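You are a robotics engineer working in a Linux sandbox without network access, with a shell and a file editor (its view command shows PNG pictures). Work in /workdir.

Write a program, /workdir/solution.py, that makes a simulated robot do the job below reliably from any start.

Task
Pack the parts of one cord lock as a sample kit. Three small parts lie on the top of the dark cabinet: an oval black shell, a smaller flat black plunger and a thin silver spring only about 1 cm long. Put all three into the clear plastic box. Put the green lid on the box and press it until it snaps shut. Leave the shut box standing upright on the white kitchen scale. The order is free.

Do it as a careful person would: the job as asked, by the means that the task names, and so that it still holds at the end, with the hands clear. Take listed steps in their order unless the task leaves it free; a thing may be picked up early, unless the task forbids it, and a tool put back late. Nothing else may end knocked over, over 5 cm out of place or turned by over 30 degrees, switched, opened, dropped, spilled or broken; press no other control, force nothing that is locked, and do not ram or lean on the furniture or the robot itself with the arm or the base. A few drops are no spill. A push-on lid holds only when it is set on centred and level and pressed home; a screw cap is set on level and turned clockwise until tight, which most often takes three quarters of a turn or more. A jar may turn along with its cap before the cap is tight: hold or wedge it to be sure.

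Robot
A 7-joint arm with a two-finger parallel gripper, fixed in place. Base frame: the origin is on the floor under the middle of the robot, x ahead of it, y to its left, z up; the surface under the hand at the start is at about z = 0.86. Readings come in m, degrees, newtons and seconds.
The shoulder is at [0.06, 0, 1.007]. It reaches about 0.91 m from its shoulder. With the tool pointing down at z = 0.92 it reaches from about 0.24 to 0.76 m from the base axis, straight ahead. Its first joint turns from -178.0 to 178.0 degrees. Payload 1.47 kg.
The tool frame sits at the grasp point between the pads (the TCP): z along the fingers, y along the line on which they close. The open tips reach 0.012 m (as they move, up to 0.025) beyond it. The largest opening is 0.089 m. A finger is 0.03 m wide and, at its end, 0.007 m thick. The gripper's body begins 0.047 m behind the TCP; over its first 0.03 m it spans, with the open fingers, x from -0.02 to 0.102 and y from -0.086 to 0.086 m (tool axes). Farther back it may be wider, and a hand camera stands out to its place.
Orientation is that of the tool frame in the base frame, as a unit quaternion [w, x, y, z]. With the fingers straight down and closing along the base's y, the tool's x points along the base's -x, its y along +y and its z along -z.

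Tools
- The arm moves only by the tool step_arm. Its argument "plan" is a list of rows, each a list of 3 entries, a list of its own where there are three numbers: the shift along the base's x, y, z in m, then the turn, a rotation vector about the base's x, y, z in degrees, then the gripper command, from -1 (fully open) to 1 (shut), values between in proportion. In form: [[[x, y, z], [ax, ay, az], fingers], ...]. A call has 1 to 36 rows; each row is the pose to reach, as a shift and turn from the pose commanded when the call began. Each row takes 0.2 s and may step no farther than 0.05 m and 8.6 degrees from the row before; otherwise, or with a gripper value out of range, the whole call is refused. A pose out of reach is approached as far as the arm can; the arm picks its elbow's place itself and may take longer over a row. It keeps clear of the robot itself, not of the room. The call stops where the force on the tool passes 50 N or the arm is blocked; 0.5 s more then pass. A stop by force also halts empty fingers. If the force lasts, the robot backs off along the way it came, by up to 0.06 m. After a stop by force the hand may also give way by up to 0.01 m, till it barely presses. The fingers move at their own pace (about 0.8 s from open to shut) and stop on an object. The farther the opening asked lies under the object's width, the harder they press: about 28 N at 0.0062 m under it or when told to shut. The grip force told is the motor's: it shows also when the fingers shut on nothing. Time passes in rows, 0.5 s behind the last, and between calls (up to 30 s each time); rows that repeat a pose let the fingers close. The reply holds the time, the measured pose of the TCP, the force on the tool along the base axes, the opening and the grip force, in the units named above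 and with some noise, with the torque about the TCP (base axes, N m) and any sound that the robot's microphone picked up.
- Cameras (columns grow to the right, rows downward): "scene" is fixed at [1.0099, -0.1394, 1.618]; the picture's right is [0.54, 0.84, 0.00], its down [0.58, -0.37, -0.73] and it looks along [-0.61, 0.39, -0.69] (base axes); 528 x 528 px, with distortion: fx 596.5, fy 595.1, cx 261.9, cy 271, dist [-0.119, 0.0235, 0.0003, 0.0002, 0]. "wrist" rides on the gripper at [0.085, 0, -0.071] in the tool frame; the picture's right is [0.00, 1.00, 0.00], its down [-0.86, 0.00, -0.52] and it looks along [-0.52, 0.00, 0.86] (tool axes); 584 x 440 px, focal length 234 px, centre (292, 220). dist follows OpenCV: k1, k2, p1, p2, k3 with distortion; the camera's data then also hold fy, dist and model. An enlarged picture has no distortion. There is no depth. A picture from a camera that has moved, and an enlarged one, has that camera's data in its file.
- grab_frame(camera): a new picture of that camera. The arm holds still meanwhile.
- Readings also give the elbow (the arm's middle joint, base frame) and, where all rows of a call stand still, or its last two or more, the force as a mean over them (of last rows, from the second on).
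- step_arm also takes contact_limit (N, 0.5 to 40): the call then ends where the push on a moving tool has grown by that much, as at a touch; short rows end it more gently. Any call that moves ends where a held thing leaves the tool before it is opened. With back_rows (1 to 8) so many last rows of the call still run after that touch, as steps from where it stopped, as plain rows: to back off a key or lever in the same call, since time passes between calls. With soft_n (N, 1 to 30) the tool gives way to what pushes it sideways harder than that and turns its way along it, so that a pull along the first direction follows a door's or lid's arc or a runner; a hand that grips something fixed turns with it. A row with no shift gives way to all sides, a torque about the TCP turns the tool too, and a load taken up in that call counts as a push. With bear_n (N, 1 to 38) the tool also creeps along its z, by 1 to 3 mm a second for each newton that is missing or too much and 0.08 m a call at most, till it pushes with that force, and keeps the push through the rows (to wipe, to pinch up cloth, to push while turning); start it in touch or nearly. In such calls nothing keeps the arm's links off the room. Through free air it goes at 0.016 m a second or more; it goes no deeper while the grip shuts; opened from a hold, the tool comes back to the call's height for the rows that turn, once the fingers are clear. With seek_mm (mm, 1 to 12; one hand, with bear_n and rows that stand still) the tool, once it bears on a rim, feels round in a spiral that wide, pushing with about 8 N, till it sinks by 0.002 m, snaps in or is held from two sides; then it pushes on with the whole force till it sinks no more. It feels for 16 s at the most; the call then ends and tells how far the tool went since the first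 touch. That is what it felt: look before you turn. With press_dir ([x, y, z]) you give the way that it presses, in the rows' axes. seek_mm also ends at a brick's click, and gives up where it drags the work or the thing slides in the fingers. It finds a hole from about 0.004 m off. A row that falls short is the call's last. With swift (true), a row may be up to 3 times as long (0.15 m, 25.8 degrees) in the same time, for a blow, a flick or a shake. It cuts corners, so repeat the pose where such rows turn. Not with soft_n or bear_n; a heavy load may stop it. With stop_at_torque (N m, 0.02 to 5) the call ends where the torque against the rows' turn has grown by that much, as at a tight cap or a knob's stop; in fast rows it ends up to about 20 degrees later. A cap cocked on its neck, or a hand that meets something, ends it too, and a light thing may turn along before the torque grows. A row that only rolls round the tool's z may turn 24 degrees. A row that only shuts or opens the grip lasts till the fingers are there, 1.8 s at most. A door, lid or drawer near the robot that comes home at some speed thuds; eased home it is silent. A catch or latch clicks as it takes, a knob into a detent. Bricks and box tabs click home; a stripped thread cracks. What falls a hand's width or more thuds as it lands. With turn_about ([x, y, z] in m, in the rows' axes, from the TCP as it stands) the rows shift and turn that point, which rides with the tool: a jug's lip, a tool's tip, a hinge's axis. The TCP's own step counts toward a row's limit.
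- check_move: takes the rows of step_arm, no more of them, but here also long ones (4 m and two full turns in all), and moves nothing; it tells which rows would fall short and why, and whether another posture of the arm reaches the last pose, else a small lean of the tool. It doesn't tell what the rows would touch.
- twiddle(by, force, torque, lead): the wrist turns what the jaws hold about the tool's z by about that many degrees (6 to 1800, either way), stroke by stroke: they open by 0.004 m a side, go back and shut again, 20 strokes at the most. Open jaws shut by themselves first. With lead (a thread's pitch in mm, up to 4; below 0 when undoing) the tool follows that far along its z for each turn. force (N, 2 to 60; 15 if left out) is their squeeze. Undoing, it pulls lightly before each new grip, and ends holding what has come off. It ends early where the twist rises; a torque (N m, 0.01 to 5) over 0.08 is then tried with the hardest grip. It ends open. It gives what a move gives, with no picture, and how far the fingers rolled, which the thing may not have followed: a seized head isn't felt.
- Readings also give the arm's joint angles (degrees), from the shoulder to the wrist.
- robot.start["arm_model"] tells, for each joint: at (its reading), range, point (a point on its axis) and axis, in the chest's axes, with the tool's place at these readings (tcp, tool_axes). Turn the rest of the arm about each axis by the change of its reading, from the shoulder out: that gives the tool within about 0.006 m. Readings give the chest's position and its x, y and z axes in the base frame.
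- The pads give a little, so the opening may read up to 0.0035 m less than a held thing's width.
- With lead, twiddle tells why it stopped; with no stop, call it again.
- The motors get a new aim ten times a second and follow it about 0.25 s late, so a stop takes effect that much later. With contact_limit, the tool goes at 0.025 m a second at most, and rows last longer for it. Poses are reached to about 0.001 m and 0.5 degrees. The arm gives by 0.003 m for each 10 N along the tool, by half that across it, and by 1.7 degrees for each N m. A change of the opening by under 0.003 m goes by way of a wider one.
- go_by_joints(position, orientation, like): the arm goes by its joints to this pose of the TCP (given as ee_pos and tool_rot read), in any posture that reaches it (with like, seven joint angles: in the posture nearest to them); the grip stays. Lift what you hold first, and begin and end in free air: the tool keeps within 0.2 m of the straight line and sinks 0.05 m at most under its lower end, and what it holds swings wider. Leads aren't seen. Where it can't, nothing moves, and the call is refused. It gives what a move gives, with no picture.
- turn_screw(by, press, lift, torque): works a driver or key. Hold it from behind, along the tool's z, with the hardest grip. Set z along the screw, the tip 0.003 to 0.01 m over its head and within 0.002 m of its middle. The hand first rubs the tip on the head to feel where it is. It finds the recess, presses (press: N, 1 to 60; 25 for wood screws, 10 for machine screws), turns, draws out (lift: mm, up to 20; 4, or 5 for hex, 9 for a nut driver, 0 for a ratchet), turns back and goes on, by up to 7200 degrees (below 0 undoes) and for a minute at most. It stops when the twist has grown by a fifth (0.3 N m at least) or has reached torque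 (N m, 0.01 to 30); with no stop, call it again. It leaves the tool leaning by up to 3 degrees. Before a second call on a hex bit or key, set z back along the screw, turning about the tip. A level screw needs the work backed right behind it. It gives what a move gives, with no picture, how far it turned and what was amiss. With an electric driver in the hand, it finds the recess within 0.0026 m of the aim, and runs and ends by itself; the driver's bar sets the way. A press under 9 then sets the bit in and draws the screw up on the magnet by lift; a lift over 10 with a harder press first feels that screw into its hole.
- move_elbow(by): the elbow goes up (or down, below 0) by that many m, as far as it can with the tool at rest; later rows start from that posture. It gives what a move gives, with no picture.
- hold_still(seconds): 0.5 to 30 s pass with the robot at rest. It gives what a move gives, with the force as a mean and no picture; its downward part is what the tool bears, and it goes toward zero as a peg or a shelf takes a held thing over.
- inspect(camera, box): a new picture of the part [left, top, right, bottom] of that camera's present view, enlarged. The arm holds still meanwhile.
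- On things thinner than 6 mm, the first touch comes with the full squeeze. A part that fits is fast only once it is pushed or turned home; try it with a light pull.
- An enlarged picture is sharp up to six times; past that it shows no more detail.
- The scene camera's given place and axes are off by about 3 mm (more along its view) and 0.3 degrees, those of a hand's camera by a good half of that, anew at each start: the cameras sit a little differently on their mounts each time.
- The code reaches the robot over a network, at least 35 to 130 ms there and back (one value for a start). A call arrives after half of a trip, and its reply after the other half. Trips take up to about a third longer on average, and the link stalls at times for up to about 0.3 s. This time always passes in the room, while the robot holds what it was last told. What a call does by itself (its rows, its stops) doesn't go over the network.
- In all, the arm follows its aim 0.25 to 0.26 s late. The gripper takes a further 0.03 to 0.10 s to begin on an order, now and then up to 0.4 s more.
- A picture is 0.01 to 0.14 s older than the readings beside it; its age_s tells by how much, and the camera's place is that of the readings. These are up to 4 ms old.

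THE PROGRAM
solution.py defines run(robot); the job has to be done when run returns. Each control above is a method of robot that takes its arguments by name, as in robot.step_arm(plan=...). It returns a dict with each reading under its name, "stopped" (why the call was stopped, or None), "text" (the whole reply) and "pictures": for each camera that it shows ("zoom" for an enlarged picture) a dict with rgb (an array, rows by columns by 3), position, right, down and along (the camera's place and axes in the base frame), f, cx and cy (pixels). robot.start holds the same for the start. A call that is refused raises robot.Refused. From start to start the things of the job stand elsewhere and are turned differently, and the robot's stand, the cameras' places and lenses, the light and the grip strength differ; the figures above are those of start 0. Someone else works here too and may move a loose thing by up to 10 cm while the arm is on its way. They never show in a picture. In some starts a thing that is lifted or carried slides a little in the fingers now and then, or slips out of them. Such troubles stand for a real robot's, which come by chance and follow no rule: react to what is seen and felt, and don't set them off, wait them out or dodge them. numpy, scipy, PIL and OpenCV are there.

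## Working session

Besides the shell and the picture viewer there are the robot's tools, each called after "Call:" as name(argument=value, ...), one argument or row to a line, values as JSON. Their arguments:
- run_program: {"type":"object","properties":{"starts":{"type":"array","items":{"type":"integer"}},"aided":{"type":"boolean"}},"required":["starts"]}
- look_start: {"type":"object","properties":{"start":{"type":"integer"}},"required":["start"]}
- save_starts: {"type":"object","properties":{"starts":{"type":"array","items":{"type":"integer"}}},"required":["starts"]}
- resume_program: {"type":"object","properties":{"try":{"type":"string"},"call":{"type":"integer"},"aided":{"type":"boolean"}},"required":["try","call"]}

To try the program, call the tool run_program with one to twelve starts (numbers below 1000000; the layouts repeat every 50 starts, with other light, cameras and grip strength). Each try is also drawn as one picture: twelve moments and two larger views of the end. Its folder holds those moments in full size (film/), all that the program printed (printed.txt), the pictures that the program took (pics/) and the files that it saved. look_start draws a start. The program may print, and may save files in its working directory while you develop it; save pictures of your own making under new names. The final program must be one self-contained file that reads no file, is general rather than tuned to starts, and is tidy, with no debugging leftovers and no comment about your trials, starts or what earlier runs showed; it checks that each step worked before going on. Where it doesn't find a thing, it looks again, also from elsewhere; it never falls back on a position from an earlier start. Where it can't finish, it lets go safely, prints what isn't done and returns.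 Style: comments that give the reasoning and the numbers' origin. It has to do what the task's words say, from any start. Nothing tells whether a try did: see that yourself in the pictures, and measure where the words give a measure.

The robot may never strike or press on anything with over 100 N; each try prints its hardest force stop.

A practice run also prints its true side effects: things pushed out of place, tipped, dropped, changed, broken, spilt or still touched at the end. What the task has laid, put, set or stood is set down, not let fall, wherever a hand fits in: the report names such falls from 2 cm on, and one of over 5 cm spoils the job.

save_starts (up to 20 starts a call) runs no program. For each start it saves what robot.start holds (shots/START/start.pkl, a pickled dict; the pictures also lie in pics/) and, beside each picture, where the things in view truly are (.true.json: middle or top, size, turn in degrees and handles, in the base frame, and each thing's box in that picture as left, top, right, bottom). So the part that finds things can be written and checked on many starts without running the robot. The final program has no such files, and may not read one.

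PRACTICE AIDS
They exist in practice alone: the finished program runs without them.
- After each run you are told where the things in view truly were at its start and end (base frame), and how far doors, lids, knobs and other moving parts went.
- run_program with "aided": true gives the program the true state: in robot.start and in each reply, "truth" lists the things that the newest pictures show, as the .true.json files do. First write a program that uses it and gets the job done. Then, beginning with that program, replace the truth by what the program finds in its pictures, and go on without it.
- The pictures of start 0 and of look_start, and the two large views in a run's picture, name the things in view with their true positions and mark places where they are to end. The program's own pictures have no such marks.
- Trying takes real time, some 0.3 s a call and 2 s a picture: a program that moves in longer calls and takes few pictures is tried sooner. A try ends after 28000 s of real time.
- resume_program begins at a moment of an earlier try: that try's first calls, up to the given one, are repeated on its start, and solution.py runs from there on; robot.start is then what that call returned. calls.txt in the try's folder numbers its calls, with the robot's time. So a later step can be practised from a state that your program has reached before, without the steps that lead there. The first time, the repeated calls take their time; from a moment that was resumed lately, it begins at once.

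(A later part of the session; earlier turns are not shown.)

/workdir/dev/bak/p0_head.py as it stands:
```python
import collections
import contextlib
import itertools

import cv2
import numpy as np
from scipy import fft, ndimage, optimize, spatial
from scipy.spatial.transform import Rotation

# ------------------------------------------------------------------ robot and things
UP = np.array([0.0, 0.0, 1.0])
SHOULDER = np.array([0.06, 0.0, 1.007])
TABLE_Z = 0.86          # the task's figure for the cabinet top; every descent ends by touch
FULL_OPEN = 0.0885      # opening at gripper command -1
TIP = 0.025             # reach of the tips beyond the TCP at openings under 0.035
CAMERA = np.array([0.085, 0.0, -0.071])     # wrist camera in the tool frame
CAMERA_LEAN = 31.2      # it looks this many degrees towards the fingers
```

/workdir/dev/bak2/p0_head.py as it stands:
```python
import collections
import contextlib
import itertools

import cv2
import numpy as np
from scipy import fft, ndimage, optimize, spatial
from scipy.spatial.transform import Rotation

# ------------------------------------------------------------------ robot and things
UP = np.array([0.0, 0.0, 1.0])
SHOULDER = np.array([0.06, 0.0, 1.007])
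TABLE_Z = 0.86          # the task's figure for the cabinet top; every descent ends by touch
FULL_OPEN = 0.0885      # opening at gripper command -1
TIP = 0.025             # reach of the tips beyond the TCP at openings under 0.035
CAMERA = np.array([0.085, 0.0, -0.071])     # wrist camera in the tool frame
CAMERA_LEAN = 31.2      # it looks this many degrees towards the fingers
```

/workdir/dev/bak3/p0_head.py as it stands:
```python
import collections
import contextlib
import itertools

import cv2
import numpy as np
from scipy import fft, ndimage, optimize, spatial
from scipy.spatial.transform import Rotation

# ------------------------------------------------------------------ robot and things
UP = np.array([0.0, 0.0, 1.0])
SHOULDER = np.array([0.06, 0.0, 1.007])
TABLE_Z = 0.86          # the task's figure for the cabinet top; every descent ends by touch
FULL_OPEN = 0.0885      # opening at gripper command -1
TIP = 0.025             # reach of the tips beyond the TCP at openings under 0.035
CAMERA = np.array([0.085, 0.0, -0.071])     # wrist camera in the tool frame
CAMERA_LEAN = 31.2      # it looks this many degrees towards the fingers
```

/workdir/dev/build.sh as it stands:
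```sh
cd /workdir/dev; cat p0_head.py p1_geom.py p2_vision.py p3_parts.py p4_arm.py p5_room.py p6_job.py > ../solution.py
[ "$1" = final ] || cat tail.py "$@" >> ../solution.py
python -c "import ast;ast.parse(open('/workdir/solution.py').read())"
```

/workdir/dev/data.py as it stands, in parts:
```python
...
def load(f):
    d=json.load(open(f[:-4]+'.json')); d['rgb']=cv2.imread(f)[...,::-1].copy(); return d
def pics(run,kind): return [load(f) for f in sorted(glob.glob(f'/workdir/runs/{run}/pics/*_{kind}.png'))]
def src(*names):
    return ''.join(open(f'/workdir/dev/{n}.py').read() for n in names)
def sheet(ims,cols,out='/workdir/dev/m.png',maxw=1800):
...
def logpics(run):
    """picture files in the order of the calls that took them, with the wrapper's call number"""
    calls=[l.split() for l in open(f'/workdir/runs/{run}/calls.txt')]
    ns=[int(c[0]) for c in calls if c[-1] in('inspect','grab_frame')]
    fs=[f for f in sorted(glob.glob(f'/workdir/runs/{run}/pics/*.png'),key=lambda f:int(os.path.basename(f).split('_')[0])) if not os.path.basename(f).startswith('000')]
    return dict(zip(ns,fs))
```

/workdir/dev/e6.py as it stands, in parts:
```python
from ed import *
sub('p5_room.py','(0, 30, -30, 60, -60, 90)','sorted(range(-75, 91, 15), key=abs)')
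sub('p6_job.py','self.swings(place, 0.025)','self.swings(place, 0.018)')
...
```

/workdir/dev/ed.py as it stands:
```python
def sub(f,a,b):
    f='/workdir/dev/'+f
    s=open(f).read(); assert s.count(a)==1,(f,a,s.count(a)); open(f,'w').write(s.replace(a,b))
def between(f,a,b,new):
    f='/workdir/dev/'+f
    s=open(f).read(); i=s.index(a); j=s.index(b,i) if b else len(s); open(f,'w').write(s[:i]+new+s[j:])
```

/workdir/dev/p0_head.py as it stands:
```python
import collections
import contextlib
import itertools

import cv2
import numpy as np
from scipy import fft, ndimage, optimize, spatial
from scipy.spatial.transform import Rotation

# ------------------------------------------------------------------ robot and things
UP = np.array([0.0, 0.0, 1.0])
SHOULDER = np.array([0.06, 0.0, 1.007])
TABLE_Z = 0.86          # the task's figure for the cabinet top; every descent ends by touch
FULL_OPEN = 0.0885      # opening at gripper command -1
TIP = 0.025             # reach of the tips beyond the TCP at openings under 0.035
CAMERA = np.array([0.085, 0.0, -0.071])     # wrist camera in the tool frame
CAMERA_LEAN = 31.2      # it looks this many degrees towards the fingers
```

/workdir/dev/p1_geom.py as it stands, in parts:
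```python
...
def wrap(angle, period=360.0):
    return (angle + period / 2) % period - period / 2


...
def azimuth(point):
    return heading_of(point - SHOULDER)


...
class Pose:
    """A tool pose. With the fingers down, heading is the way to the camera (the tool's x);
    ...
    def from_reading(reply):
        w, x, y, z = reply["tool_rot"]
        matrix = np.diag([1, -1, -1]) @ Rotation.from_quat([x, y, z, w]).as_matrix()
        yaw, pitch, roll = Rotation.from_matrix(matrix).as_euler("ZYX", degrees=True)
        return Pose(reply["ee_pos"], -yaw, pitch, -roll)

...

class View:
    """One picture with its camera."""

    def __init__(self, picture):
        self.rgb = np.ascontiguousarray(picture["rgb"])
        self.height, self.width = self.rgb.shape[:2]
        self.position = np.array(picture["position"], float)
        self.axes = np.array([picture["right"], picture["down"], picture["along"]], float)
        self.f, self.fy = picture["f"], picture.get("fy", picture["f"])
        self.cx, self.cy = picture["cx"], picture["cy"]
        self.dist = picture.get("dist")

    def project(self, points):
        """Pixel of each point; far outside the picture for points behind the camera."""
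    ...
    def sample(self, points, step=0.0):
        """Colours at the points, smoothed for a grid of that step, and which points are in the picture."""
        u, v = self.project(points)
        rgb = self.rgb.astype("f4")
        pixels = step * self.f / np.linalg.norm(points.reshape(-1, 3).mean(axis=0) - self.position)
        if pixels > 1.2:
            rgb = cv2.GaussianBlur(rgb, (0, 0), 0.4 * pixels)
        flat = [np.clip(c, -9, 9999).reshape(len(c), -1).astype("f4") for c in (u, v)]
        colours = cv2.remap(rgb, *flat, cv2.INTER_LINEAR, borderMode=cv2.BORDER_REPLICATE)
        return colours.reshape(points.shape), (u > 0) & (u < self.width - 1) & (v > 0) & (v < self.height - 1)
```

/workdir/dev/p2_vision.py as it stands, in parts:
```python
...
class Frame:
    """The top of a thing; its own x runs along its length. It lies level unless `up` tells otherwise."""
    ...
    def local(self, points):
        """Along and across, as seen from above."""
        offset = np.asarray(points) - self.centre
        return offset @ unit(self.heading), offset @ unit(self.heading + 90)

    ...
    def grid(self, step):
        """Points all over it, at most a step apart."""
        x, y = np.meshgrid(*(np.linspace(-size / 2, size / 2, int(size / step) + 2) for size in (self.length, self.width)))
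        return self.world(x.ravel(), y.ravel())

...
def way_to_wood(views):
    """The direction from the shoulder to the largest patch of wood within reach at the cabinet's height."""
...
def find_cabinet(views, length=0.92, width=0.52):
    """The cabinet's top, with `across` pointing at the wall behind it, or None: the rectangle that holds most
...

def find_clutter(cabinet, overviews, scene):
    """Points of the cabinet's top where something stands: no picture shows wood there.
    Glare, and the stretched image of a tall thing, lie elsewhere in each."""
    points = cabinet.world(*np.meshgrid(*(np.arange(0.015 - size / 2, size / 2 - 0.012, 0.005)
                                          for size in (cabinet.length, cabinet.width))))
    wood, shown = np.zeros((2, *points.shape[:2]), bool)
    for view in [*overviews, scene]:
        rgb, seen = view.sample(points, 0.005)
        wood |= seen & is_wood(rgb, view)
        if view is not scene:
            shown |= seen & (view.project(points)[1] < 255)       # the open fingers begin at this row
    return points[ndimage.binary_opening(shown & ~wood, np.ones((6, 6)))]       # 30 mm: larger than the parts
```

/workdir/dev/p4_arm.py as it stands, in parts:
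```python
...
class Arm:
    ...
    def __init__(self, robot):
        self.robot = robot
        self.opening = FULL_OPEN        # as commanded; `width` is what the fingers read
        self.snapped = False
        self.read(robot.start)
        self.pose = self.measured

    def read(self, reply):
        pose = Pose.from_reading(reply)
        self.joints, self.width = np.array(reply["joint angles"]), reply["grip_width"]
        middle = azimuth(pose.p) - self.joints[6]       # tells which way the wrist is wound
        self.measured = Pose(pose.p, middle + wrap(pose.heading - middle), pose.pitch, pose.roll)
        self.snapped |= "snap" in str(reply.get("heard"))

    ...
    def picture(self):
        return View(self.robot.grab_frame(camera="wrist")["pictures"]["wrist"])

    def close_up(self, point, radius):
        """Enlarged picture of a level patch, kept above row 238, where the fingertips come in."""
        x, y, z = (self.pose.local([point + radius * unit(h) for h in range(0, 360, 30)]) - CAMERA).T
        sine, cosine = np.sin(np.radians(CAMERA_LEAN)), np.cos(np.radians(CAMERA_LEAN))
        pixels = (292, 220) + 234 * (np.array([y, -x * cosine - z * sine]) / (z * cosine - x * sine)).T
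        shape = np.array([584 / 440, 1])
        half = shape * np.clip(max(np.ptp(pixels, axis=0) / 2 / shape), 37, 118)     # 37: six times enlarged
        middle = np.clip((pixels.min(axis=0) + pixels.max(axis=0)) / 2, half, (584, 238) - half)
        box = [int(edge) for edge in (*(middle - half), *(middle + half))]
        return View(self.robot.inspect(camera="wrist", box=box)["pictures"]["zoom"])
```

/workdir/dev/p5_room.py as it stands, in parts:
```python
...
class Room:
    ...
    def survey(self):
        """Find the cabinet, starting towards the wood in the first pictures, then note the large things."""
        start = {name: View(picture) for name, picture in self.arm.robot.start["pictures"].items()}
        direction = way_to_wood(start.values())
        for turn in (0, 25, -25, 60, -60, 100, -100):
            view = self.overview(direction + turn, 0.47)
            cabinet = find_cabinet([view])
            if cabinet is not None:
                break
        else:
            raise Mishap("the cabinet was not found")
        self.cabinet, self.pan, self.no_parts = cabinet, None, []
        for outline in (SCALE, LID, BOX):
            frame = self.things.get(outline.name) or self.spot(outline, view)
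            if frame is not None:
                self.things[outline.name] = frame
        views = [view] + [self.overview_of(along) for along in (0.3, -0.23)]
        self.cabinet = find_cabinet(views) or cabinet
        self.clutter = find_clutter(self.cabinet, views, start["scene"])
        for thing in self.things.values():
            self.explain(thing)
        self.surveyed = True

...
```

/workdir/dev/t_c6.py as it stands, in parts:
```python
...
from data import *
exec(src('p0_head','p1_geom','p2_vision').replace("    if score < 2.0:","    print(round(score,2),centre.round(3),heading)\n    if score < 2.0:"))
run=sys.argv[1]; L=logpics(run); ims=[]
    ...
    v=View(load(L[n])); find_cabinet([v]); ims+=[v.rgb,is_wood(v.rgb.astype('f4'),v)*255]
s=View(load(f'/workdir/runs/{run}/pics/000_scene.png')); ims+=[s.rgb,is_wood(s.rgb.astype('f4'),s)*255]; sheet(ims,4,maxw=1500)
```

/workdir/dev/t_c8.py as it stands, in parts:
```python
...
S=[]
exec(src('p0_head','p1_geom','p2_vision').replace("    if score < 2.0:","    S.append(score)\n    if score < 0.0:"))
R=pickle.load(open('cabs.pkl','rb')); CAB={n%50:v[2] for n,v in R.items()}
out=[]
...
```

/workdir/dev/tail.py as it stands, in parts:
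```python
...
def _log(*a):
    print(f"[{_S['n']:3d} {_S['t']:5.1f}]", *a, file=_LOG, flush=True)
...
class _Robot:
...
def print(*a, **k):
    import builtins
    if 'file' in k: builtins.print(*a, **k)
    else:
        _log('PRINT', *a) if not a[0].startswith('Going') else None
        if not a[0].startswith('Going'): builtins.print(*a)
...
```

View /workdir/dev/m.png

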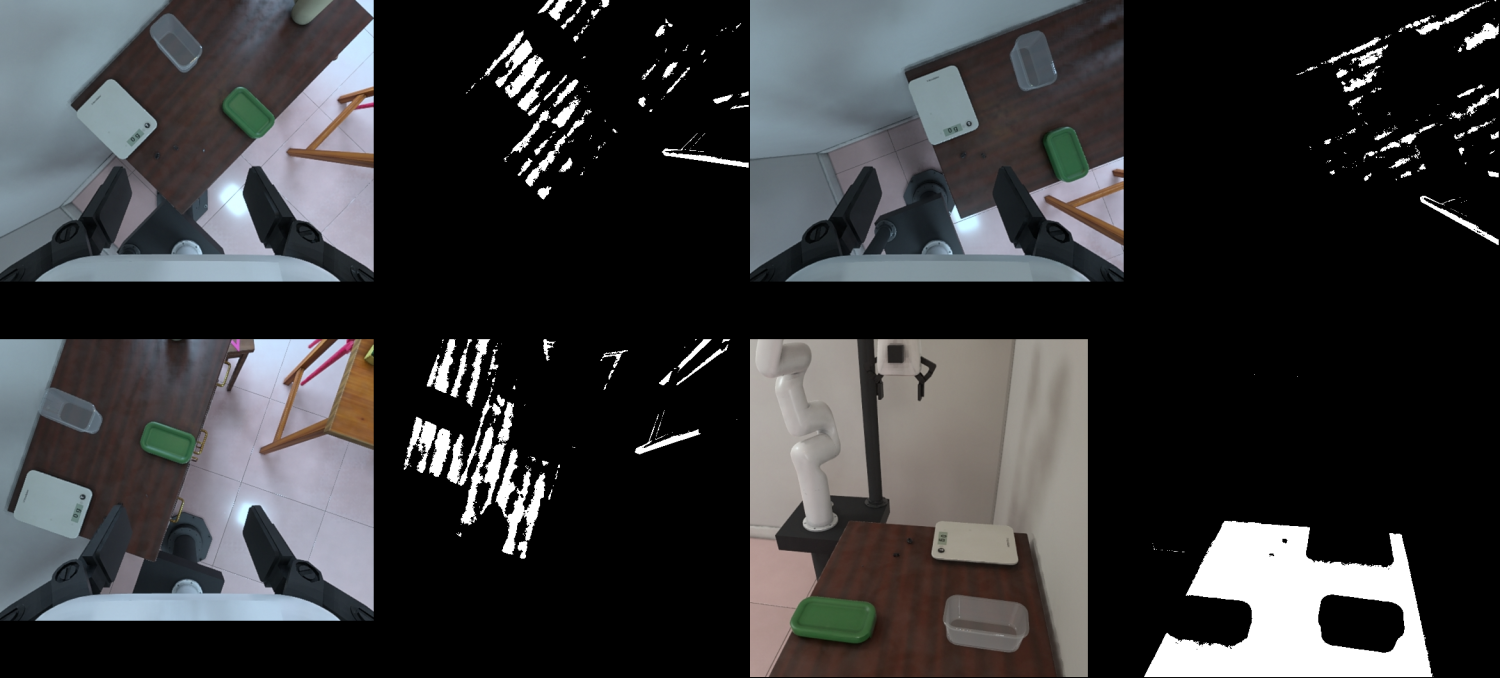

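```bash
cd /workdir/dev && cat > t_wb.py <<'E'
import sys,pickle,re; sys.path.insert(0,'/workdir/dev')
from data import *
exec(src('p0_head','p1_geom','p2_vision'))
R=pickle.load(open('cabs.pkl','rb')); CAB={n%50:v[2] for n,v in R.items()}
D={int(n):f'/workdir/shots/{n}/pics' for n in os.listdir('/workdir/shots')}
for d in sorted(glob.glob('/workdir/runs/0[5-7]*_start*')):
    n=int(d.split('start')[1])
    if n not in D and os.path.exists(d+'/pics/000_wrist.png'): D[n]=d+'/pics'
pickle.dump(D,open('starts.pkl','wb'))
def ch(m): return [np.log(m[0]/m[1]),np.log(m[2]/m[1])]
def light(rgb,a,b):
    p=rgb.reshape(-1,3).astype(float); s=p.sum(1); lo,hi=np.percentile(s,[a,b]); return np.median(p[(s>=lo)&(s<=hi)],0)
np.set_printoptions(suppress=True,linewidth=200,precision=3)
for cam in ('wrist','scene'):
    rows=[]
    for n,d in sorted(D.items()):
        v=View(load(f'{d}/000_{cam}.png')); x,y,h=CAB[n%50]; P=Frame([x,y,.86],h,.88,.48).grid(.005)
        rgb,seen=v.sample(P[None]); rgb=rgb[0][seen[0]&((v.project(P)[1]<200)|(cam=='scene'))]
        w=ch(light(rgb,10,55)) if len(rgb)>1000 else [np.nan]*2
        strip=np.median(v.rgb[420:436,200:384].reshape(-1,3),0)
        rows.append([n,*w,*ch(strip),*ch(light(v.rgb,70,95)),*ch(light(v.rgb,85,99)),strip.mean()])
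    r=np.array(rows); ok=~np.isnan(r[:,1]); print(cam,len(r),ok.sum(),'wood',np.median(r[ok,1:3],0),r[ok,1:3].std(0))
    for name,k in (('strip',3),('light70',5),('light85',7)):
        if cam=='scene' and k==3: continue
        e=r[ok,1:3]-r[ok,k:k+2]; e-=np.median(e,0)
        print(' ',name,np.median(r[:,k:k+2],0),'std',r[:,k:k+2].std(0),'resid',e.std(0),'max',abs(e).max(0))
    k=3 if cam=='wrist' else 5; t=r[:,k]-r[:,k+1]; o=t.argsort()
    print('  r-b',[(int(r[i,0]),round(float(t[i]),2)) for i in [*o[:5],*o[-5:]]]); t=r[:,k]+r[:,k+1]; o=t.argsort()
    print('  r+b',[(int(r[i,0]),round(float(t[i]),2)) for i in [*o[:3],*o[-3:]]])
    print('  level',np.percentile(r[:,-1],[0,5,50,95,100]),r[r[:,0]==326],r[r[:,0]==108])
E
python t_wb.py
```

```text
wrist 183 145 wood [ 0.464 -0.234] [0.05  0.035]
  strip [ 0.085 -0.063] std [0.035 0.024] resid [0.044 0.024] max [0.109 0.075]
  light70 [ 0.151 -0.075] std [0.065 0.027] resid [0.058 0.025] max [0.156 0.083]
  light85 [ 0.199 -0.063] std [0.051 0.026] resid [0.058 0.023] max [0.155 0.079]
  r-b [(326, -0.22), (173, -0.01), (212, 0.02), (281, 0.03), (23, 0.04), (314, 0.24), (276, 0.25), (7, 0.26), (72, 0.27), (239, 0.28)]
  r+b [(326, -0.05), (23, -0.03), (275, -0.03), (163, 0.09), (164, 0.09), (267, 0.09)]
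  level [ 78.333  94.367 120.333 170.467 216.333] [[326.      0.149  -0.029  -0.137   0.084   0.      0.097   0.      0.094 123.333]] [[108.      0.424  -0.196   0.103  -0.048   0.     -0.004   0.      0.    216.333]]
scene 183 183 wood [ 0.462 -0.23 ] [0.063 0.039]
  light70 [ 0.097 -0.079] std [0.04  0.024] resid [0.066 0.026] max [0.205 0.088]
  light85 [ 0.112 -0.07 ] std [0.046 0.028] resid [0.065 0.027] max [0.196 0.09 ]
  r-b [(102, -0.03), (79, 0.03), (19, 0.04), (235, 0.07), (167, 0.08), (277, 0.3), (188, 0.31), (3, 0.32), (1, 0.33), (154, 0.39)]
  r+b [(284, -0.04), (254, -0.04), (263, -0.04), (237, 0.14), (175, 0.14), (31, 0.15)]
  level [ 25.     35.667  46.333  66.5   100.333] [[326.      0.42   -0.203   0.434  -0.191   0.045  -0.047   0.085  -0.032  51.667]] [[108.      0.397  -0.188   0.611  -0.27    0.124  -0.09    0.136  -0.1    45.667]]
```

```bash
cd /workdir/dev && python - <<'E'
from ed import *
sub('p1_geom.py','''class View:
    """One picture with its camera."""

    def __init__(self, picture):
        self.rgb = np.ascontiguousarray(picture["rgb"])
''','''def white_balance(rgb):
    """Gains that undo a camera's colour cast. The lightest third of these pixels is white paint;
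    it is given the slightly warm tint of the room's light, for which all colour limits below hold."""
    pixels = np.reshape(rgb, (-1, 3)) + 1.0
    light = pixels.sum(axis=1)
    white = np.median(pixels[light >= np.percentile(light, 67)], axis=0)
    return (1.09, 1.0, 0.935) * (white[1] / white)


class View:
    """One picture with its camera."""

    def __init__(self, picture, gains=1.0):
        self.rgb = np.ascontiguousarray(np.multiply(picture["rgb"], gains), "f4")
''')
sub('p1_geom.py','''        rgb = self.rgb.astype("f4")
        pixels = step * self.f / np.linalg.norm(points.reshape(-1, 3).mean(axis=0) - self.position)
        if pixels > 1.2:
            rgb = cv2.GaussianBlur(rgb, (0, 0), 0.4 * pixels)
''','''        pixels = step * self.f / np.linalg.norm(points.reshape(-1, 3).mean(axis=0) - self.position)
        rgb = cv2.GaussianBlur(self.rgb, (0, 0), 0.4 * pixels) if pixels > 1.2 else self.rgb
''')
sub('p4_arm.py','''        self.snapped = False
        self.read(robot.start)
''','''        self.snapped = False
        self.gains = white_balance(robot.start["pictures"]["wrist"]["rgb"][420:436, 200:384])     # the gripper's body
        self.read(robot.start)
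''')
sub('p4_arm.py','["pictures"]["wrist"])\n\n','["pictures"]["wrist"], self.gains)\n\n')
sub('p4_arm.py','["pictures"]["zoom"])','["pictures"]["zoom"], self.gains)')
sub('p5_room.py','''        start = {name: View(picture) for name, picture in self.arm.robot.start["pictures"].items()}
        direction = way_to_wood(start.values())
''','''        first = self.arm.robot.start["pictures"]
        scene = View(first["scene"], white_balance(first["scene"]["rgb"]))
        direction = way_to_wood([scene, View(first["wrist"], self.arm.gains)])
''')
sub('p5_room.py','views, start["scene"])','views, scene)')
E
cat > t_wb2.py <<'E'
import sys,pickle,re; sys.path.insert(0,'/workdir/dev')
from data import *
S=[]
exec(src('p0_head','p1_geom','p2_vision').replace("    if score < 2.0:","    S.append(score)\n    if score < 0.0:"))
np.set_printoptions(suppress=True,linewidth=200,precision=2)
R=pickle.load(open('cabs.pkl','rb')); CAB={n%50:v[2] for n,v in R.items()}
G=lambda d: white_balance(load(d+'/000_wrist.png')['rgb'][420:436,200:384])
L=logpics('079_start326'); g=G('/workdir/runs/079_start326/pics'); print('gains',g)
for k in (3,5,7,27,51):
    c=find_cabinet([View(load(L[k]),g)]); print(k,round(S[-1],2),c.centre[:2].round(3),c.heading,white_balance(load(L[k])['rgb'][420:436,200:384]))
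out=[]
for n,(run,fs,(x,y,h)) in sorted(R.items()):
    if 'wrist' not in fs[0]: continue
    c=find_cabinet([View(load(fs[0]),G(f'/workdir/runs/{run}/pics'))]); e=np.hypot(c.centre[0]-x,c.centre[1]-y)*1000
    out.append((round(S[-1],2),n,round(e),round(float(wrap(c.heading-h)),1)))
print(sorted(out)[:4],sorted(out)[len(out)//2]); print('off',[o for o in out if o[2]>12 or abs(o[3])>1.5])
D=pickle.load(open('starts.pkl','rb')); rows=[]
for n,d in sorted(D.items()):
    im=load(d+'/000_wrist.png')['rgb'].astype('f4'); y=im.mean(-1)
    hp=(y-cv2.GaussianBlur(y,(0,0),1.5))[420:436,200:384]; c=im[...,0]-im[...,2]; hc=(c-cv2.GaussianBlur(c,(0,0),2))[420:436,200:384]
    e=y[385:425,330:370]; sl=np.median(abs(np.diff(e,axis=0)).max(0)/(np.ptp(e,axis=0)+1))
    rows.append((n,hp.std(),hc.std(),sl,y[420:436,200:384].mean()))
r=np.array(rows)
for k,name in enumerate(['grain','cgrain','sharp','level'],1):
    o=r[r[:,k].argsort()]; print(name,np.median(o[:,k]).round(2),[(int(a),round(float(b),2)) for a,b in o[:4,[0,k]]],[(int(a),round(float(b),2)) for a,b in o[-4:,[0,k]]])
E
python t_wb2.py
```

```text
gains [1.25 1.   0.86]
3 3.44 [0.67 0.43] -1.0 [1.22 1.   0.86]
5 3.03 [0.67 0.43] -0.25 [1.23 1.   0.89]
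7 2.84 [0.67 0.42] -1.0 [1.24 1.   0.85]
27 3.4 [0.67 0.43] -0.5 [1.22 1.   0.87]
51 3.45 [0.67 0.43] -0.5 [1.23 1.   0.87]
[(2.86, 108, 10, -2.1), (2.87, 37, 0, 0.3), (3.13, 11, 5, -0.5), (3.18, 14, 7, -0.8)] (3.63, 35, 0, -0.4)
off [(2.86, 108, 10, -2.1)]
grain 0.63 [(219, 0.59), (184, 0.6), (11, 0.6), (202, 0.6)] [(321, 11.16), (182, 11.69), (34, 12.72), (25, 17.43)]
cgrain 0.58 [(256, 0.55), (155, 0.55), (20, 0.55), (205, 0.56)] [(163, 1.19), (25, 1.35), (321, 1.39), (182, 1.84)]
sharp 0.6 [(314, 0.25), (211, 0.31), (182, 0.33), (38, 0.35)] [(169, 0.98), (205, 0.98), (255, 0.98), (156, 0.99)]
level 120.36 [(259, 78.67), (215, 85.34), (204, 87.53), (186, 87.54)] [(212, 183.38), (107, 198.54), (263, 199.03), (108, 215.07)]
```

```bash
cd /workdir/dev && python - <<'E'
import sys,pickle; sys.path.insert(0,'/workdir/dev')
from data import *
exec(src('p0_head','p1_geom'))
D=pickle.load(open('starts.pkl','rb')); ims=[]
for n in (25,34,182,321,314,211,219,259):
    im=load(D[n]+'/000_wrist.png')['rgb']; g=white_balance(im[420:436,200:384]); cv2.rectangle(im,(200,420),(384,436),(255,0,0),1); im=im[300:].copy(); cv2.putText(im,f'{n} {g.round(2)}',(150,20),0,.55,(255,255,0),2); ims.append(im)
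sheet(ims,2,maxw=1100)
G=np.array([white_balance(load(d+'/000_wrist.png')['rgb'][420:436,200:384]) for d in D.values()]); print(np.percentile(G,[0,2,50,98,100],axis=0).round(2).T)
G=np.array([white_balance(load(d+'/000_scene.png')['rgb']) for d in D.values()]); print(np.percentile(G,[0,2,50,98,100],axis=0).round(2).T)
E
```

```text
[[0.93 0.94 1.   1.08 1.25]
 [1.   1.   1.   1.   1.  ]
 [0.86 0.94 0.99 1.04 1.06]]
[[0.85 0.87 0.99 1.06 1.11]
 [1.   1.   1.   1.   1.  ]
 [0.93 0.96 1.01 1.07 1.1 ]]
```

View /workdir/dev/m.png

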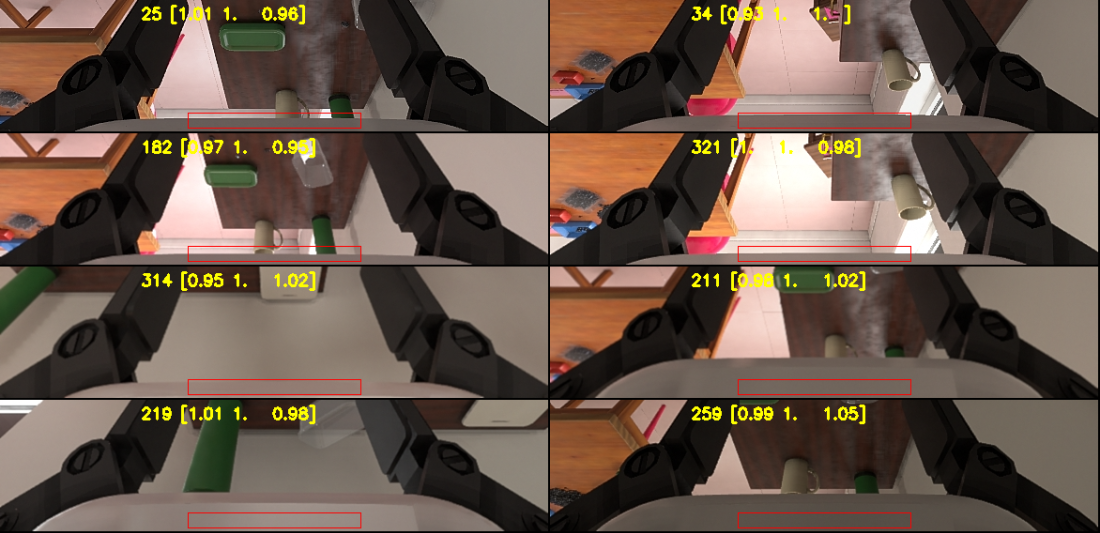

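```bash
cd /workdir/dev && python - <<'E'
import sys,pickle; sys.path.insert(0,'/workdir/dev')
from data import *
exec(src('p0_head','p1_geom'))
np.set_printoptions(suppress=True,linewidth=200,precision=4)
rows=[]
for n in sorted(map(int,os.listdir('/workdir/shots'))):
    s=pickle.load(open(f'/workdir/shots/{n}/start.pkl','rb')); p=s['pictures']['wrist']; P=Pose.from_reading(s)
    al=np.array(p['along'])@P.R; y=cv2.blur(p['rgb'].astype('f4')[:,240:344].mean(-1),(1,1)); d=np.percentile(abs(np.diff(y[370:],axis=0)),40,axis=1)
    rows.append([n,p['f'],p['cx'],p['cy'],*P.local(p['position']),np.degrees(np.arctan2(-al[0],al[2])),370+d.argmax(),*p['rgb'].shape[:2]])
r=np.array(rows); print(np.percentile(r,[0,5,50,95,100],axis=0)[:,1:]); print(r[r[:,1].argsort()[-4:]][:,[0,1,8]])
E
```

```text
[[234.1    292.     220.       0.0839  -0.0013  -0.0719  30.9972 377.     440.     584.    ]
 [234.1    292.     220.       0.0842  -0.0009  -0.0717  31.0512 385.     440.     584.    ]
 [234.1    292.     220.       0.0851   0.      -0.0714  31.1436 400.     440.     584.    ]
 [234.1    292.     220.       0.086    0.001   -0.0711  31.2295 421.     440.     584.    ]
 [234.1    292.     220.       0.0863   0.0012  -0.0708  31.2802 429.     440.     584.    ]]
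[[286.  234.1 387. ]
 [287.  234.1 413. ]
 [288.  234.1 402. ]
 [289.  234.1 401. ]]
```

```bash
cd /workdir/dev && cat > t_wb3.py <<'E'
import sys,pickle,re; sys.path.insert(0,'/workdir/dev')
from data import *
exec(src('p0_head','p1_geom','p2_vision'))
R=pickle.load(open('cabs.pkl','rb')); CAB={n%50:v[2] for n,v in R.items()}; D=pickle.load(open('starts.pkl','rb'))
def ch(m): return [np.log(m[0]/m[1]),np.log(m[2]/m[1])]
def light(rgb,a,b):
    p=rgb.reshape(-1,3).astype(float); s=p.sum(1); lo,hi=np.percentile(s,[a,b]); return p[(s>=lo)&(s<=hi)].mean(0)
np.set_printoptions(suppress=True,linewidth=200,precision=3)
rows=[]; mx=0
for n,d in sorted(D.items()):
    v=View(load(f'{d}/000_wrist.png')); x,y,h=CAB[n%50]; P=Frame([x,y,.86],h,.88,.48).grid(.005); mx=np.maximum(mx,v.rgb/np.median(v.rgb[390:420,60:110])*40)
    rgb,seen=v.sample(P[None]); rgb=rgb[0][seen[0]&(v.project(P)[1]<200)]
    w=ch(light(rgb,10,55)) if len(rgb)>1000 else [np.nan]*2
    f=np.hstack([v.rgb[385:415,60:120],v.rgb[385:415,464:524]])
    rows.append([n,*w,*ch(light(v.rgb[434:,200:384],25,75)),*ch(light(f,25,75)),*ch(light(np.concatenate([f.reshape(-1,3),v.rgb[434:,200:384].reshape(-1,3)]),0,100)),f.mean()])
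r=np.array(rows); ok=~np.isnan(r[:,1]); print('wood',np.median(r[ok,1:3],0),r[ok,1:3].std(0))
for name,k in (('strip',3),('finger',5),('both',7)):
    e=r[ok,1:3]-r[ok,k:k+2]; e-=np.median(e,0)
    print(' ',name,np.median(r[:,k:k+2],0),'std',r[:,k:k+2].std(0),'resid',e.std(0),'max',abs(e).max(0),'326',e[r[ok,0]==326])
print(np.percentile(r[:,-1],[0,50,100]))
mx=mx.astype('f4'); cv2.rectangle(mx,(60,385),(120,415),(255,0,0),1); cv2.rectangle(mx,(464,385),(524,415),(255,0,0),1); sheet([mx[180:]],1)
E
python t_wb3.py
```

```text
wood [ 0.457 -0.236] [0.051 0.036]
  strip [ 0.085 -0.062] std [0.033 0.024] resid [0.044 0.025] max [0.113 0.068] 326 [[-0.102  0.065]]
  finger [ 0.132 -0.089] std [0.043 0.036] resid [0.037 0.025] max [0.12  0.089] 326 [[0.    0.001]]
  both [ 0.104 -0.073] std [0.034 0.027] resid [0.039 0.024] max [0.104 0.067] 326 [[-0.071  0.048]]
[17.823 33.549 64.845]
```

View /workdir/dev/m.png

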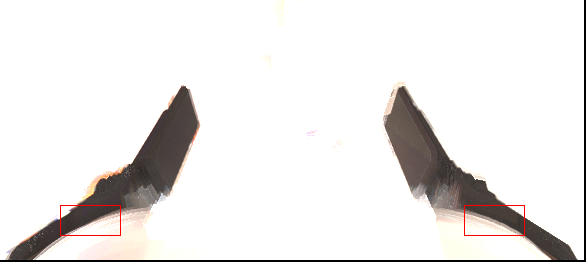

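```bash
cd /workdir/dev && python - <<'E'
from ed import *
between('p1_geom.py','def white_balance(rgb):','class View:','''def white_balance(rgb, low, high):
    """Gains that undo a camera's colour cast. The pixels between these percentiles of brightness show something
    without colour; it is given the warm tint of the room's light, for which all colour limits below hold."""
    light = rgb.sum(axis=-1)
    grey = rgb[(light >= np.percentile(light, low)) & (light <= np.percentile(light, high))].mean(axis=0)
    return (1.13, 1.0, 0.92) * (grey[1] / grey)


''')
sub('p4_arm.py','''        self.gains = white_balance(robot.start["pictures"]["wrist"]["rgb"][420:436, 200:384])     # the gripper's body
''','''        fingers = robot.start["pictures"]["wrist"]["rgb"][385:415, np.r_[60:120, 464:524]]      # their black roots
        self.gains = white_balance(fingers, 25, 75)
''')
sub('p5_room.py','white_balance(first["scene"]["rgb"]))','white_balance(first["scene"]["rgb"], 70, 95))      # walls and the white arm')
E
sed -i "s/^G=lambda d:.*/G=lambda d: white_balance(load(d+'\/000_wrist.png')['rgb'][385:415,np.r_[60:120,464:524]],25,75)/; s/,white_balance(load(L\[k\]).*$/)/; /^D=pickle/,\$d" t_wb2.py && cat >> t_wb2.py <<'E'
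D=pickle.load(open('starts.pkl','rb')); bad=[]
print(np.percentile([G(d) for d in D.values()],[0,2,50,98,100],axis=0).T[::2])
for n,d in D.items():
    sc=load(d+'/000_scene.png'); vs=[View(sc,white_balance(sc['rgb'],70,95)),View(load(d+'/000_wrist.png'),G(d))]
    x,y,h=CAB[n%50]; bad.append((round(abs(float(wrap(way_to_wood(vs)-azimuth(np.array([x,y,0])))))),n))
print(sorted(bad)[-6:])
ch=[]
for n,(run,fs,(x,y,h)) in sorted(R.items()):
    if not all(f and 'wrist' in f for f in fs): continue
    d=f'/workdir/runs/{run}/pics'; sc=load(d+'/000_scene.png'); c=Frame([x,y,.86],h,.92,.52)
    ch.append((len(find_clutter(c,[View(load(f),G(d)) for f in fs],View(sc,white_balance(sc['rgb'],70,95))))-len(find_clutter(c,[View(load(f)) for f in fs],View(sc))),n))
print('clutter change',sorted(ch)[:4],sorted(ch)[-4:])
E
python t_wb2.py; bash build.sh
```

```text
gains [1.37 1.   0.82]
3 3.68 [0.67 0.43] -1.0
5 3.12 [0.67 0.43] 0.25
7 3.19 [0.55 0.43] -0.75
27 3.63 [0.67 0.43] -0.75
51 3.68 [0.67 0.43] -0.75
[(2.66, 37, 0, 0.3), (2.9, 108, 10, -2.1), (3.09, 11, 5, -0.5), (3.12, 36, 0, -0.2)] (3.62, 35, 0, -0.4)
off [(2.9, 108, 10, -2.1)]
[[0.87 0.92 0.99 1.07 1.37]
 [0.82 0.94 1.01 1.09 1.12]]
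[(13, 6), (17, 324), (18, 281), (20, 105), (24, 162), (24, 263)]
clutter change [(-455, 33), (-440, 79), (-373, 4), (-370, 12)] [(744, 26), (775, 106), (866, 72), (1160, 27)]
```

Call:
run_program(
  starts=[326],
  aided=true,
)

```text
start 326: the program ran to its end; ended at 319 s after 135 calls; force stops 0; side effects: none; picture: runs/080_start326/film.png
truly, at the start (base frame, m): cord lock shell middle [0.293, 0.364, 0.863], turned 21.0 degrees; spare lidded box middle [0.587, 0.558, 0.89], turned -94.0 degrees; cord lock plunger middle [0.356, 0.338, 0.862], turned -77.0 degrees; kitchen scale pan top [0.289, 0.558, 0.878], turned 0.0 degrees; kitchen scale tare button middle [0.344, 0.454, 0.879], slid to -0.0 (shut 0.0, open 0.002); kitchen scale middle [0.289, 0.54, 0.869], turned 0.0 degrees
truly, at the end (base frame, m): spare lidded box middle [0.292, 0.543, 0.908], turned -179.0 degrees; lid middle [0.292, 0.543, 0.939], turned 1.0 degrees; kitchen scale tare button middle [0.344, 0.454, 0.879], slid to -0.0 (shut 0.0, open 0.002); kitchen scale middle [0.289, 0.54, 0.869], turned 0.0 degrees
truly, parts that move: kitchen scale tare button slides from 0 (shut) to 2 (open) mm: -0 at the start, -0 to -0 on the way, -0 at the end; left cabinet drawer slides from 0 (shut) to 320 (open) mm: 0 at the start, 0 to 0 on the way, 0 at the end; middle cabinet drawer slides from 0 (shut) to 320 (open) mm: 0 at the start, 0 to 0 on the way, 0 at the end
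Done: the three parts are in the shut box, which stands on the scale.
```

```bash
cd /workdir/dev && python - <<'E'
from ed import *
between('p1_geom.py','def white_balance(rgb, low, high):','class View:','''def white_balance(rgb, low, high):
    """Gains that undo a camera's colour cast. The pixels between these percentiles of brightness show something
    without colour; it is given the warm tint of the room's light, for which all colour limits below hold.
    Light thrown back from the wood or the floor tints it by up to 6 %, so that much is left alone."""
    light = rgb.sum(axis=-1)
    grey = rgb[(light >= np.percentile(light, low)) & (light <= np.percentile(light, high))].mean(axis=0)
    gains = (1.13, 1.0, 0.92) * (grey[1] / grey)
    return gains / np.clip(gains, 0.94, 1.06)


''')
E
python t_wb2.py
```

```text
gains [1.29 1.   0.87]
3 3.5 [0.67 0.43] -1.0
5 3.07 [0.67 0.43] -0.25
7 2.92 [0.68 0.42] -1.25
27 3.44 [0.67 0.43] -0.5
51 3.49 [0.67 0.43] -0.5
[(2.82, 37, 0, 0.1), (2.86, 108, 10, -2.1), (3.07, 11, 5, -0.5), (3.16, 25, 0, 0.0)] (3.62, 12, 0, -0.4)
off [(2.86, 108, 10, -2.1)]
[[0.93 0.98 1.   1.01 1.29]
 [0.87 1.   1.   1.02 1.06]]
[(14, 12), (18, 324), (19, 105), (19, 281), (23, 263), (24, 162)]
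clutter change [(-151, 102), (-17, 79), (-9, 19), (-5, 103)] [(63, 9), (317, 27), (377, 72), (427, 5)]
```

```bash
cd /workdir/dev && python - <<'E'
import sys,pickle; sys.path.insert(0,'/workdir/dev')
from data import *
D=pickle.load(open('starts.pkl','rb'))
for cam in ('wrist','scene'):
  rows=[]
  for n,d in sorted(D.items()):
    im=load(d+f'/000_{cam}.png')['rgb'].astype('f4'); y=im.mean(-1); g=lambda s: cv2.GaussianBlur(y,(0,0),s)
    hp=y-g(1.0); a=np.hypot(*np.gradient(y)); b=np.hypot(*np.gradient(g(2.0))); m=(b>np.percentile(b,98))
    rows.append((n,np.percentile(abs(hp),40),np.percentile(cv2.dilate(a,np.ones((3,3)))[m]/b[m],70),np.median(y),np.percentile(y,3)))
  r=np.array(rows)
  for k,name in enumerate(['grain','sharp','level','black'],1):
    o=r[r[:,k].argsort()]; print(cam,name,np.median(o[:,k]).round(2),[(int(a),round(float(b),2)) for a,b in o[:4,[0,k]]],[(int(a),round(float(b),2)) for a,b in o[-4:,[0,k]]])
E
cat > x_degrade.py <<'E'

# ---- dev: spoil the wrist camera's pictures on purpose; the kind goes by the first cabinet direction
_DEG = dict(kind=None); _rng = np.random.default_rng(0)
_KINDS = ['warm', 'dark', 'blur', 'bright', 'grain', 'green']
def _spoil(reply):
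    if _DEG['kind'] is None:
        import os, re
        _DEG['kind'] = _KINDS[_PICK(reply)]; _log('LANDED kind', _DEG['kind'])
    k = _DEG['kind']
    for name, p in (reply.get('pictures') or {}).items():
        if name == 'scene': continue
        x = p['rgb'].astype('f4'); zoom = p['f'] / 234.1
        def noise(s):
            n = _rng.normal(0, s, x.shape).astype('f4'); return 0.7 * n.mean(-1, keepdims=True) * 1.73 + 0.7 * n
        if k == 'warm': x *= (1.28, 1.0, 0.82)
        if k == 'green': x *= (0.9, 1.08, 0.92)
        if k == 'dark': x = 0.52 * x + noise(0.8)
        if k == 'bright': x *= 1.75
        if k == 'blur': x = cv2.GaussianBlur(x, (0, 0), 1.1)
        if k == 'grain': x += noise(3.0)
        p['rgb'] = np.clip(x + 0.5, 0, 255).astype('u1')
_note = _Robot.note
def _note2(s, reply, g): _note(s, reply, g); _spoil(reply)
_Robot.note = _note2
def _PICK(reply):
    p = np.array(reply['ee_pos']); return min(_MAP, key=lambda m: np.linalg.norm(p - m[0]))[1]
E
python - <<'E'
import pickle
m=[(list(pickle.load(open(f'/workdir/shots/{n}/start.pkl','rb'))['ee_pos']),i%6) for i,n in enumerate([228,229,230,231,232,233,234,236,237,238,239,225])]
open('/workdir/dev/x_degrade.py','a').write('_MAP = '+repr(m)+'\n'); print(len({tuple(a) for a,b in m}))
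E
bash build.sh x_degrade.py
```

```text
wrist grain 0.42 [(100, 0.37), (2, 0.37), (239, 0.37), (186, 0.37)] [(321, 0.51), (156, 0.52), (172, 0.53), (108, 0.54)]
wrist sharp 3.56 [(203, 2.33), (37, 2.37), (239, 2.48), (232, 2.49)] [(154, 4.83), (250, 4.87), (214, 4.88), (14, 4.95)]
wrist level 100.67 [(7, 61.0), (269, 62.0), (174, 67.33), (239, 67.67)] [(212, 137.67), (32, 141.67), (107, 151.67), (108, 181.67)]
wrist black 20.33 [(259, 10.33), (215, 12.33), (322, 12.33), (238, 12.67)] [(212, 31.0), (162, 31.67), (107, 38.67), (108, 47.67)]
scene grain 0.38 [(274, 0.33), (210, 0.33), (278, 0.33), (176, 0.34)] [(231, 0.47), (12, 0.48), (277, 0.49), (102, 0.5)]
scene sharp 3.45 [(170, 2.86), (264, 2.86), (169, 2.9), (237, 2.91)] [(24, 4.19), (175, 4.19), (29, 4.21), (215, 4.28)]
scene level 112.0 [(24, 71.33), (27, 73.0), (266, 77.0), (158, 91.0)] [(275, 138.33), (230, 144.33), (12, 154.33), (102, 164.33)]
scene black 28.33 [(27, 14.67), (231, 16.67), (250, 18.33), (206, 19.67)] [(4, 37.0), (151, 37.0), (289, 38.0), (12, 39.0)]
12
```

```bash
cd /workdir/dev; cat x_degrade.py; cat build.sh; wc -l p*.py tail.py ../solution.py
```

```text
# ---- dev: spoil the wrist camera's pictures on purpose; the kind goes by the first cabinet direction
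_DEG = dict(kind=None); _rng = np.random.default_rng(0)
_KINDS = ['warm', 'dark', 'blur', 'bright', 'grain', 'green']
def _spoil(reply):
    if _DEG['kind'] is None:
        import os, re
        _DEG['kind'] = _KINDS[_PICK(reply)]; _log('LANDED kind', _DEG['kind'])
    k = _DEG['kind']
    for name, p in (reply.get('pictures') or {}).items():
        if name == 'scene': continue
        x = p['rgb'].astype('f4'); zoom = p['f'] / 234.1
        def noise(s):
            n = _rng.normal(0, s, x.shape).astype('f4'); return 0.7 * n.mean(-1, keepdims=True) * 1.73 + 0.7 * n
        if k == 'warm': x *= (1.28, 1.0, 0.82)
        if k == 'green': x *= (0.9, 1.08, 0.92)
        if k == 'dark': x = 0.52 * x + noise(0.8)
        if k == 'bright': x *= 1.75
        if k == 'blur': x = cv2.GaussianBlur(x, (0, 0), 1.1)
        if k == 'grain': x += noise(3.0)
        p['rgb'] = np.clip(x + 0.5, 0, 255).astype('u1')
_note = _Robot.note
def _note2(s, reply, g): _note(s, reply, g); _spoil(reply)
_Robot.note = _note2
def _PICK(reply):
    p = np.array(reply['ee_pos']); return min(_MAP, key=lambda m: np.linalg.norm(p - m[0]))[1]
_MAP = [([0.3509, 0.2494, 1.1636], 0), ([0.2973, 0.12, 1.2261], 1), ([0.1184, 0.3833, 1.2342], 2), ([0.2834, 0.2704, 1.2401], 3), ([0.3833, 0.0795, 1.2034], 4), ([0.3011, 0.1093, 1.2199], 5), ([0.2145, 0.3438, 1.156], 0), ([0.3864, 0.0649, 1.1457], 1), ([0.4084, -0.2621, 1.1692], 2), ([0.1986, 0.3375, 1.2415], 3), ([0.3687, -0.1112, 1.1391], 4), ([0.3162, 0.4303, 1.144], 5)]
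cd /workdir/dev; cat p0_head.py p1_geom.py p2_vision.py p3_parts.py p4_arm.py p5_room.py p6_job.py > ../solution.py
[ "$1" = final ] || cat tail.py "$@" >> ../solution.py
python -c "import ast;ast.parse(open('/workdir/solution.py').read())"
    17 p0_head.py
   110 p1_geom.py
   221 p2_vision.py
    73 p3_parts.py
   133 p4_arm.py
   400 p5_room.py
   544 p6_job.py
    91 tail.py
  1616 ../solution.py
  3205 total
```

Call:
run_program(
  starts=[228],
  aided=true,
)

```text
start 228: the program ran to its end; ended at 283 s after 122 calls; force stops 0; side effects: none; picture: runs/081_start228/film.png
truly, at the start (base frame, m): cord lock shell middle [0.487, 0.275, 0.863], turned 18.0 degrees; spare lidded box middle [0.572, 0.509, 0.89], turned -136.0 degrees; cord lock plunger middle [0.253, 0.282, 0.862], turned -15.0 degrees; kitchen scale pan top [0.269, 0.508, 0.878], turned 0.0 degrees; kitchen scale tare button middle [0.324, 0.404, 0.879], slid to -0.0 (shut 0.0, open 0.002); lid middle [0.579, 0.2, 0.878], turned 90.0 degrees; kitchen scale middle [0.269, 0.49, 0.869], turned 0.0 degrees; left cabinet drawer middle [0.376, 0.283, 0.735], slid to 0.0 (shut 0.0, open 0.32)
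truly, at the end (base frame, m): spare lidded box middle [0.27, 0.488, 0.908], turned -179.0 degrees; lid middle [0.27, 0.488, 0.939], turned 1.0 degrees; kitchen scale tare button middle [0.324, 0.404, 0.879], slid to -0.0 (shut 0.0, open 0.002); kitchen scale middle [0.269, 0.49, 0.869], turned 0.0 degrees
truly, parts that move: kitchen scale tare button slides from 0 (shut) to 2 (open) mm: -0 at the start, -0 to -0 on the way, -0 at the end; left cabinet drawer slides from 0 (shut) to 320 (open) mm: 0 at the start, 0 to 0 on the way, 0 at the end; middle cabinet drawer slides from 0 (shut) to 320 (open) mm: 0 at the start, 0 to 0 on the way, 0 at the end
Done: the three parts are in the shut box, which stands on the scale.
```

```bash
cd /workdir; ls runs | tail -3; grep -h "LANDED\|END" runs/081_start228/log.txt | cut -c1-200; tail -c 300 solution.py
```

```text
079_start327
080_start326
081_start228
[  0   0.0] LANDED kind warm
[122 283.3] END iii real 443
0.3833, 1.2342], 2), ([0.2834, 0.2704, 1.2401], 3), ([0.3833, 0.0795, 1.2034], 4), ([0.3011, 0.1093, 1.2199], 5), ([0.2145, 0.3438, 1.156], 0), ([0.3864, 0.0649, 1.1457], 1), ([0.4084, -0.2621, 1.1692], 2), ([0.1986, 0.3375, 1.2415], 3), ([0.3687, -0.1112, 1.1391], 4), ([0.3162, 0.4303, 1.144], 5)]
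```

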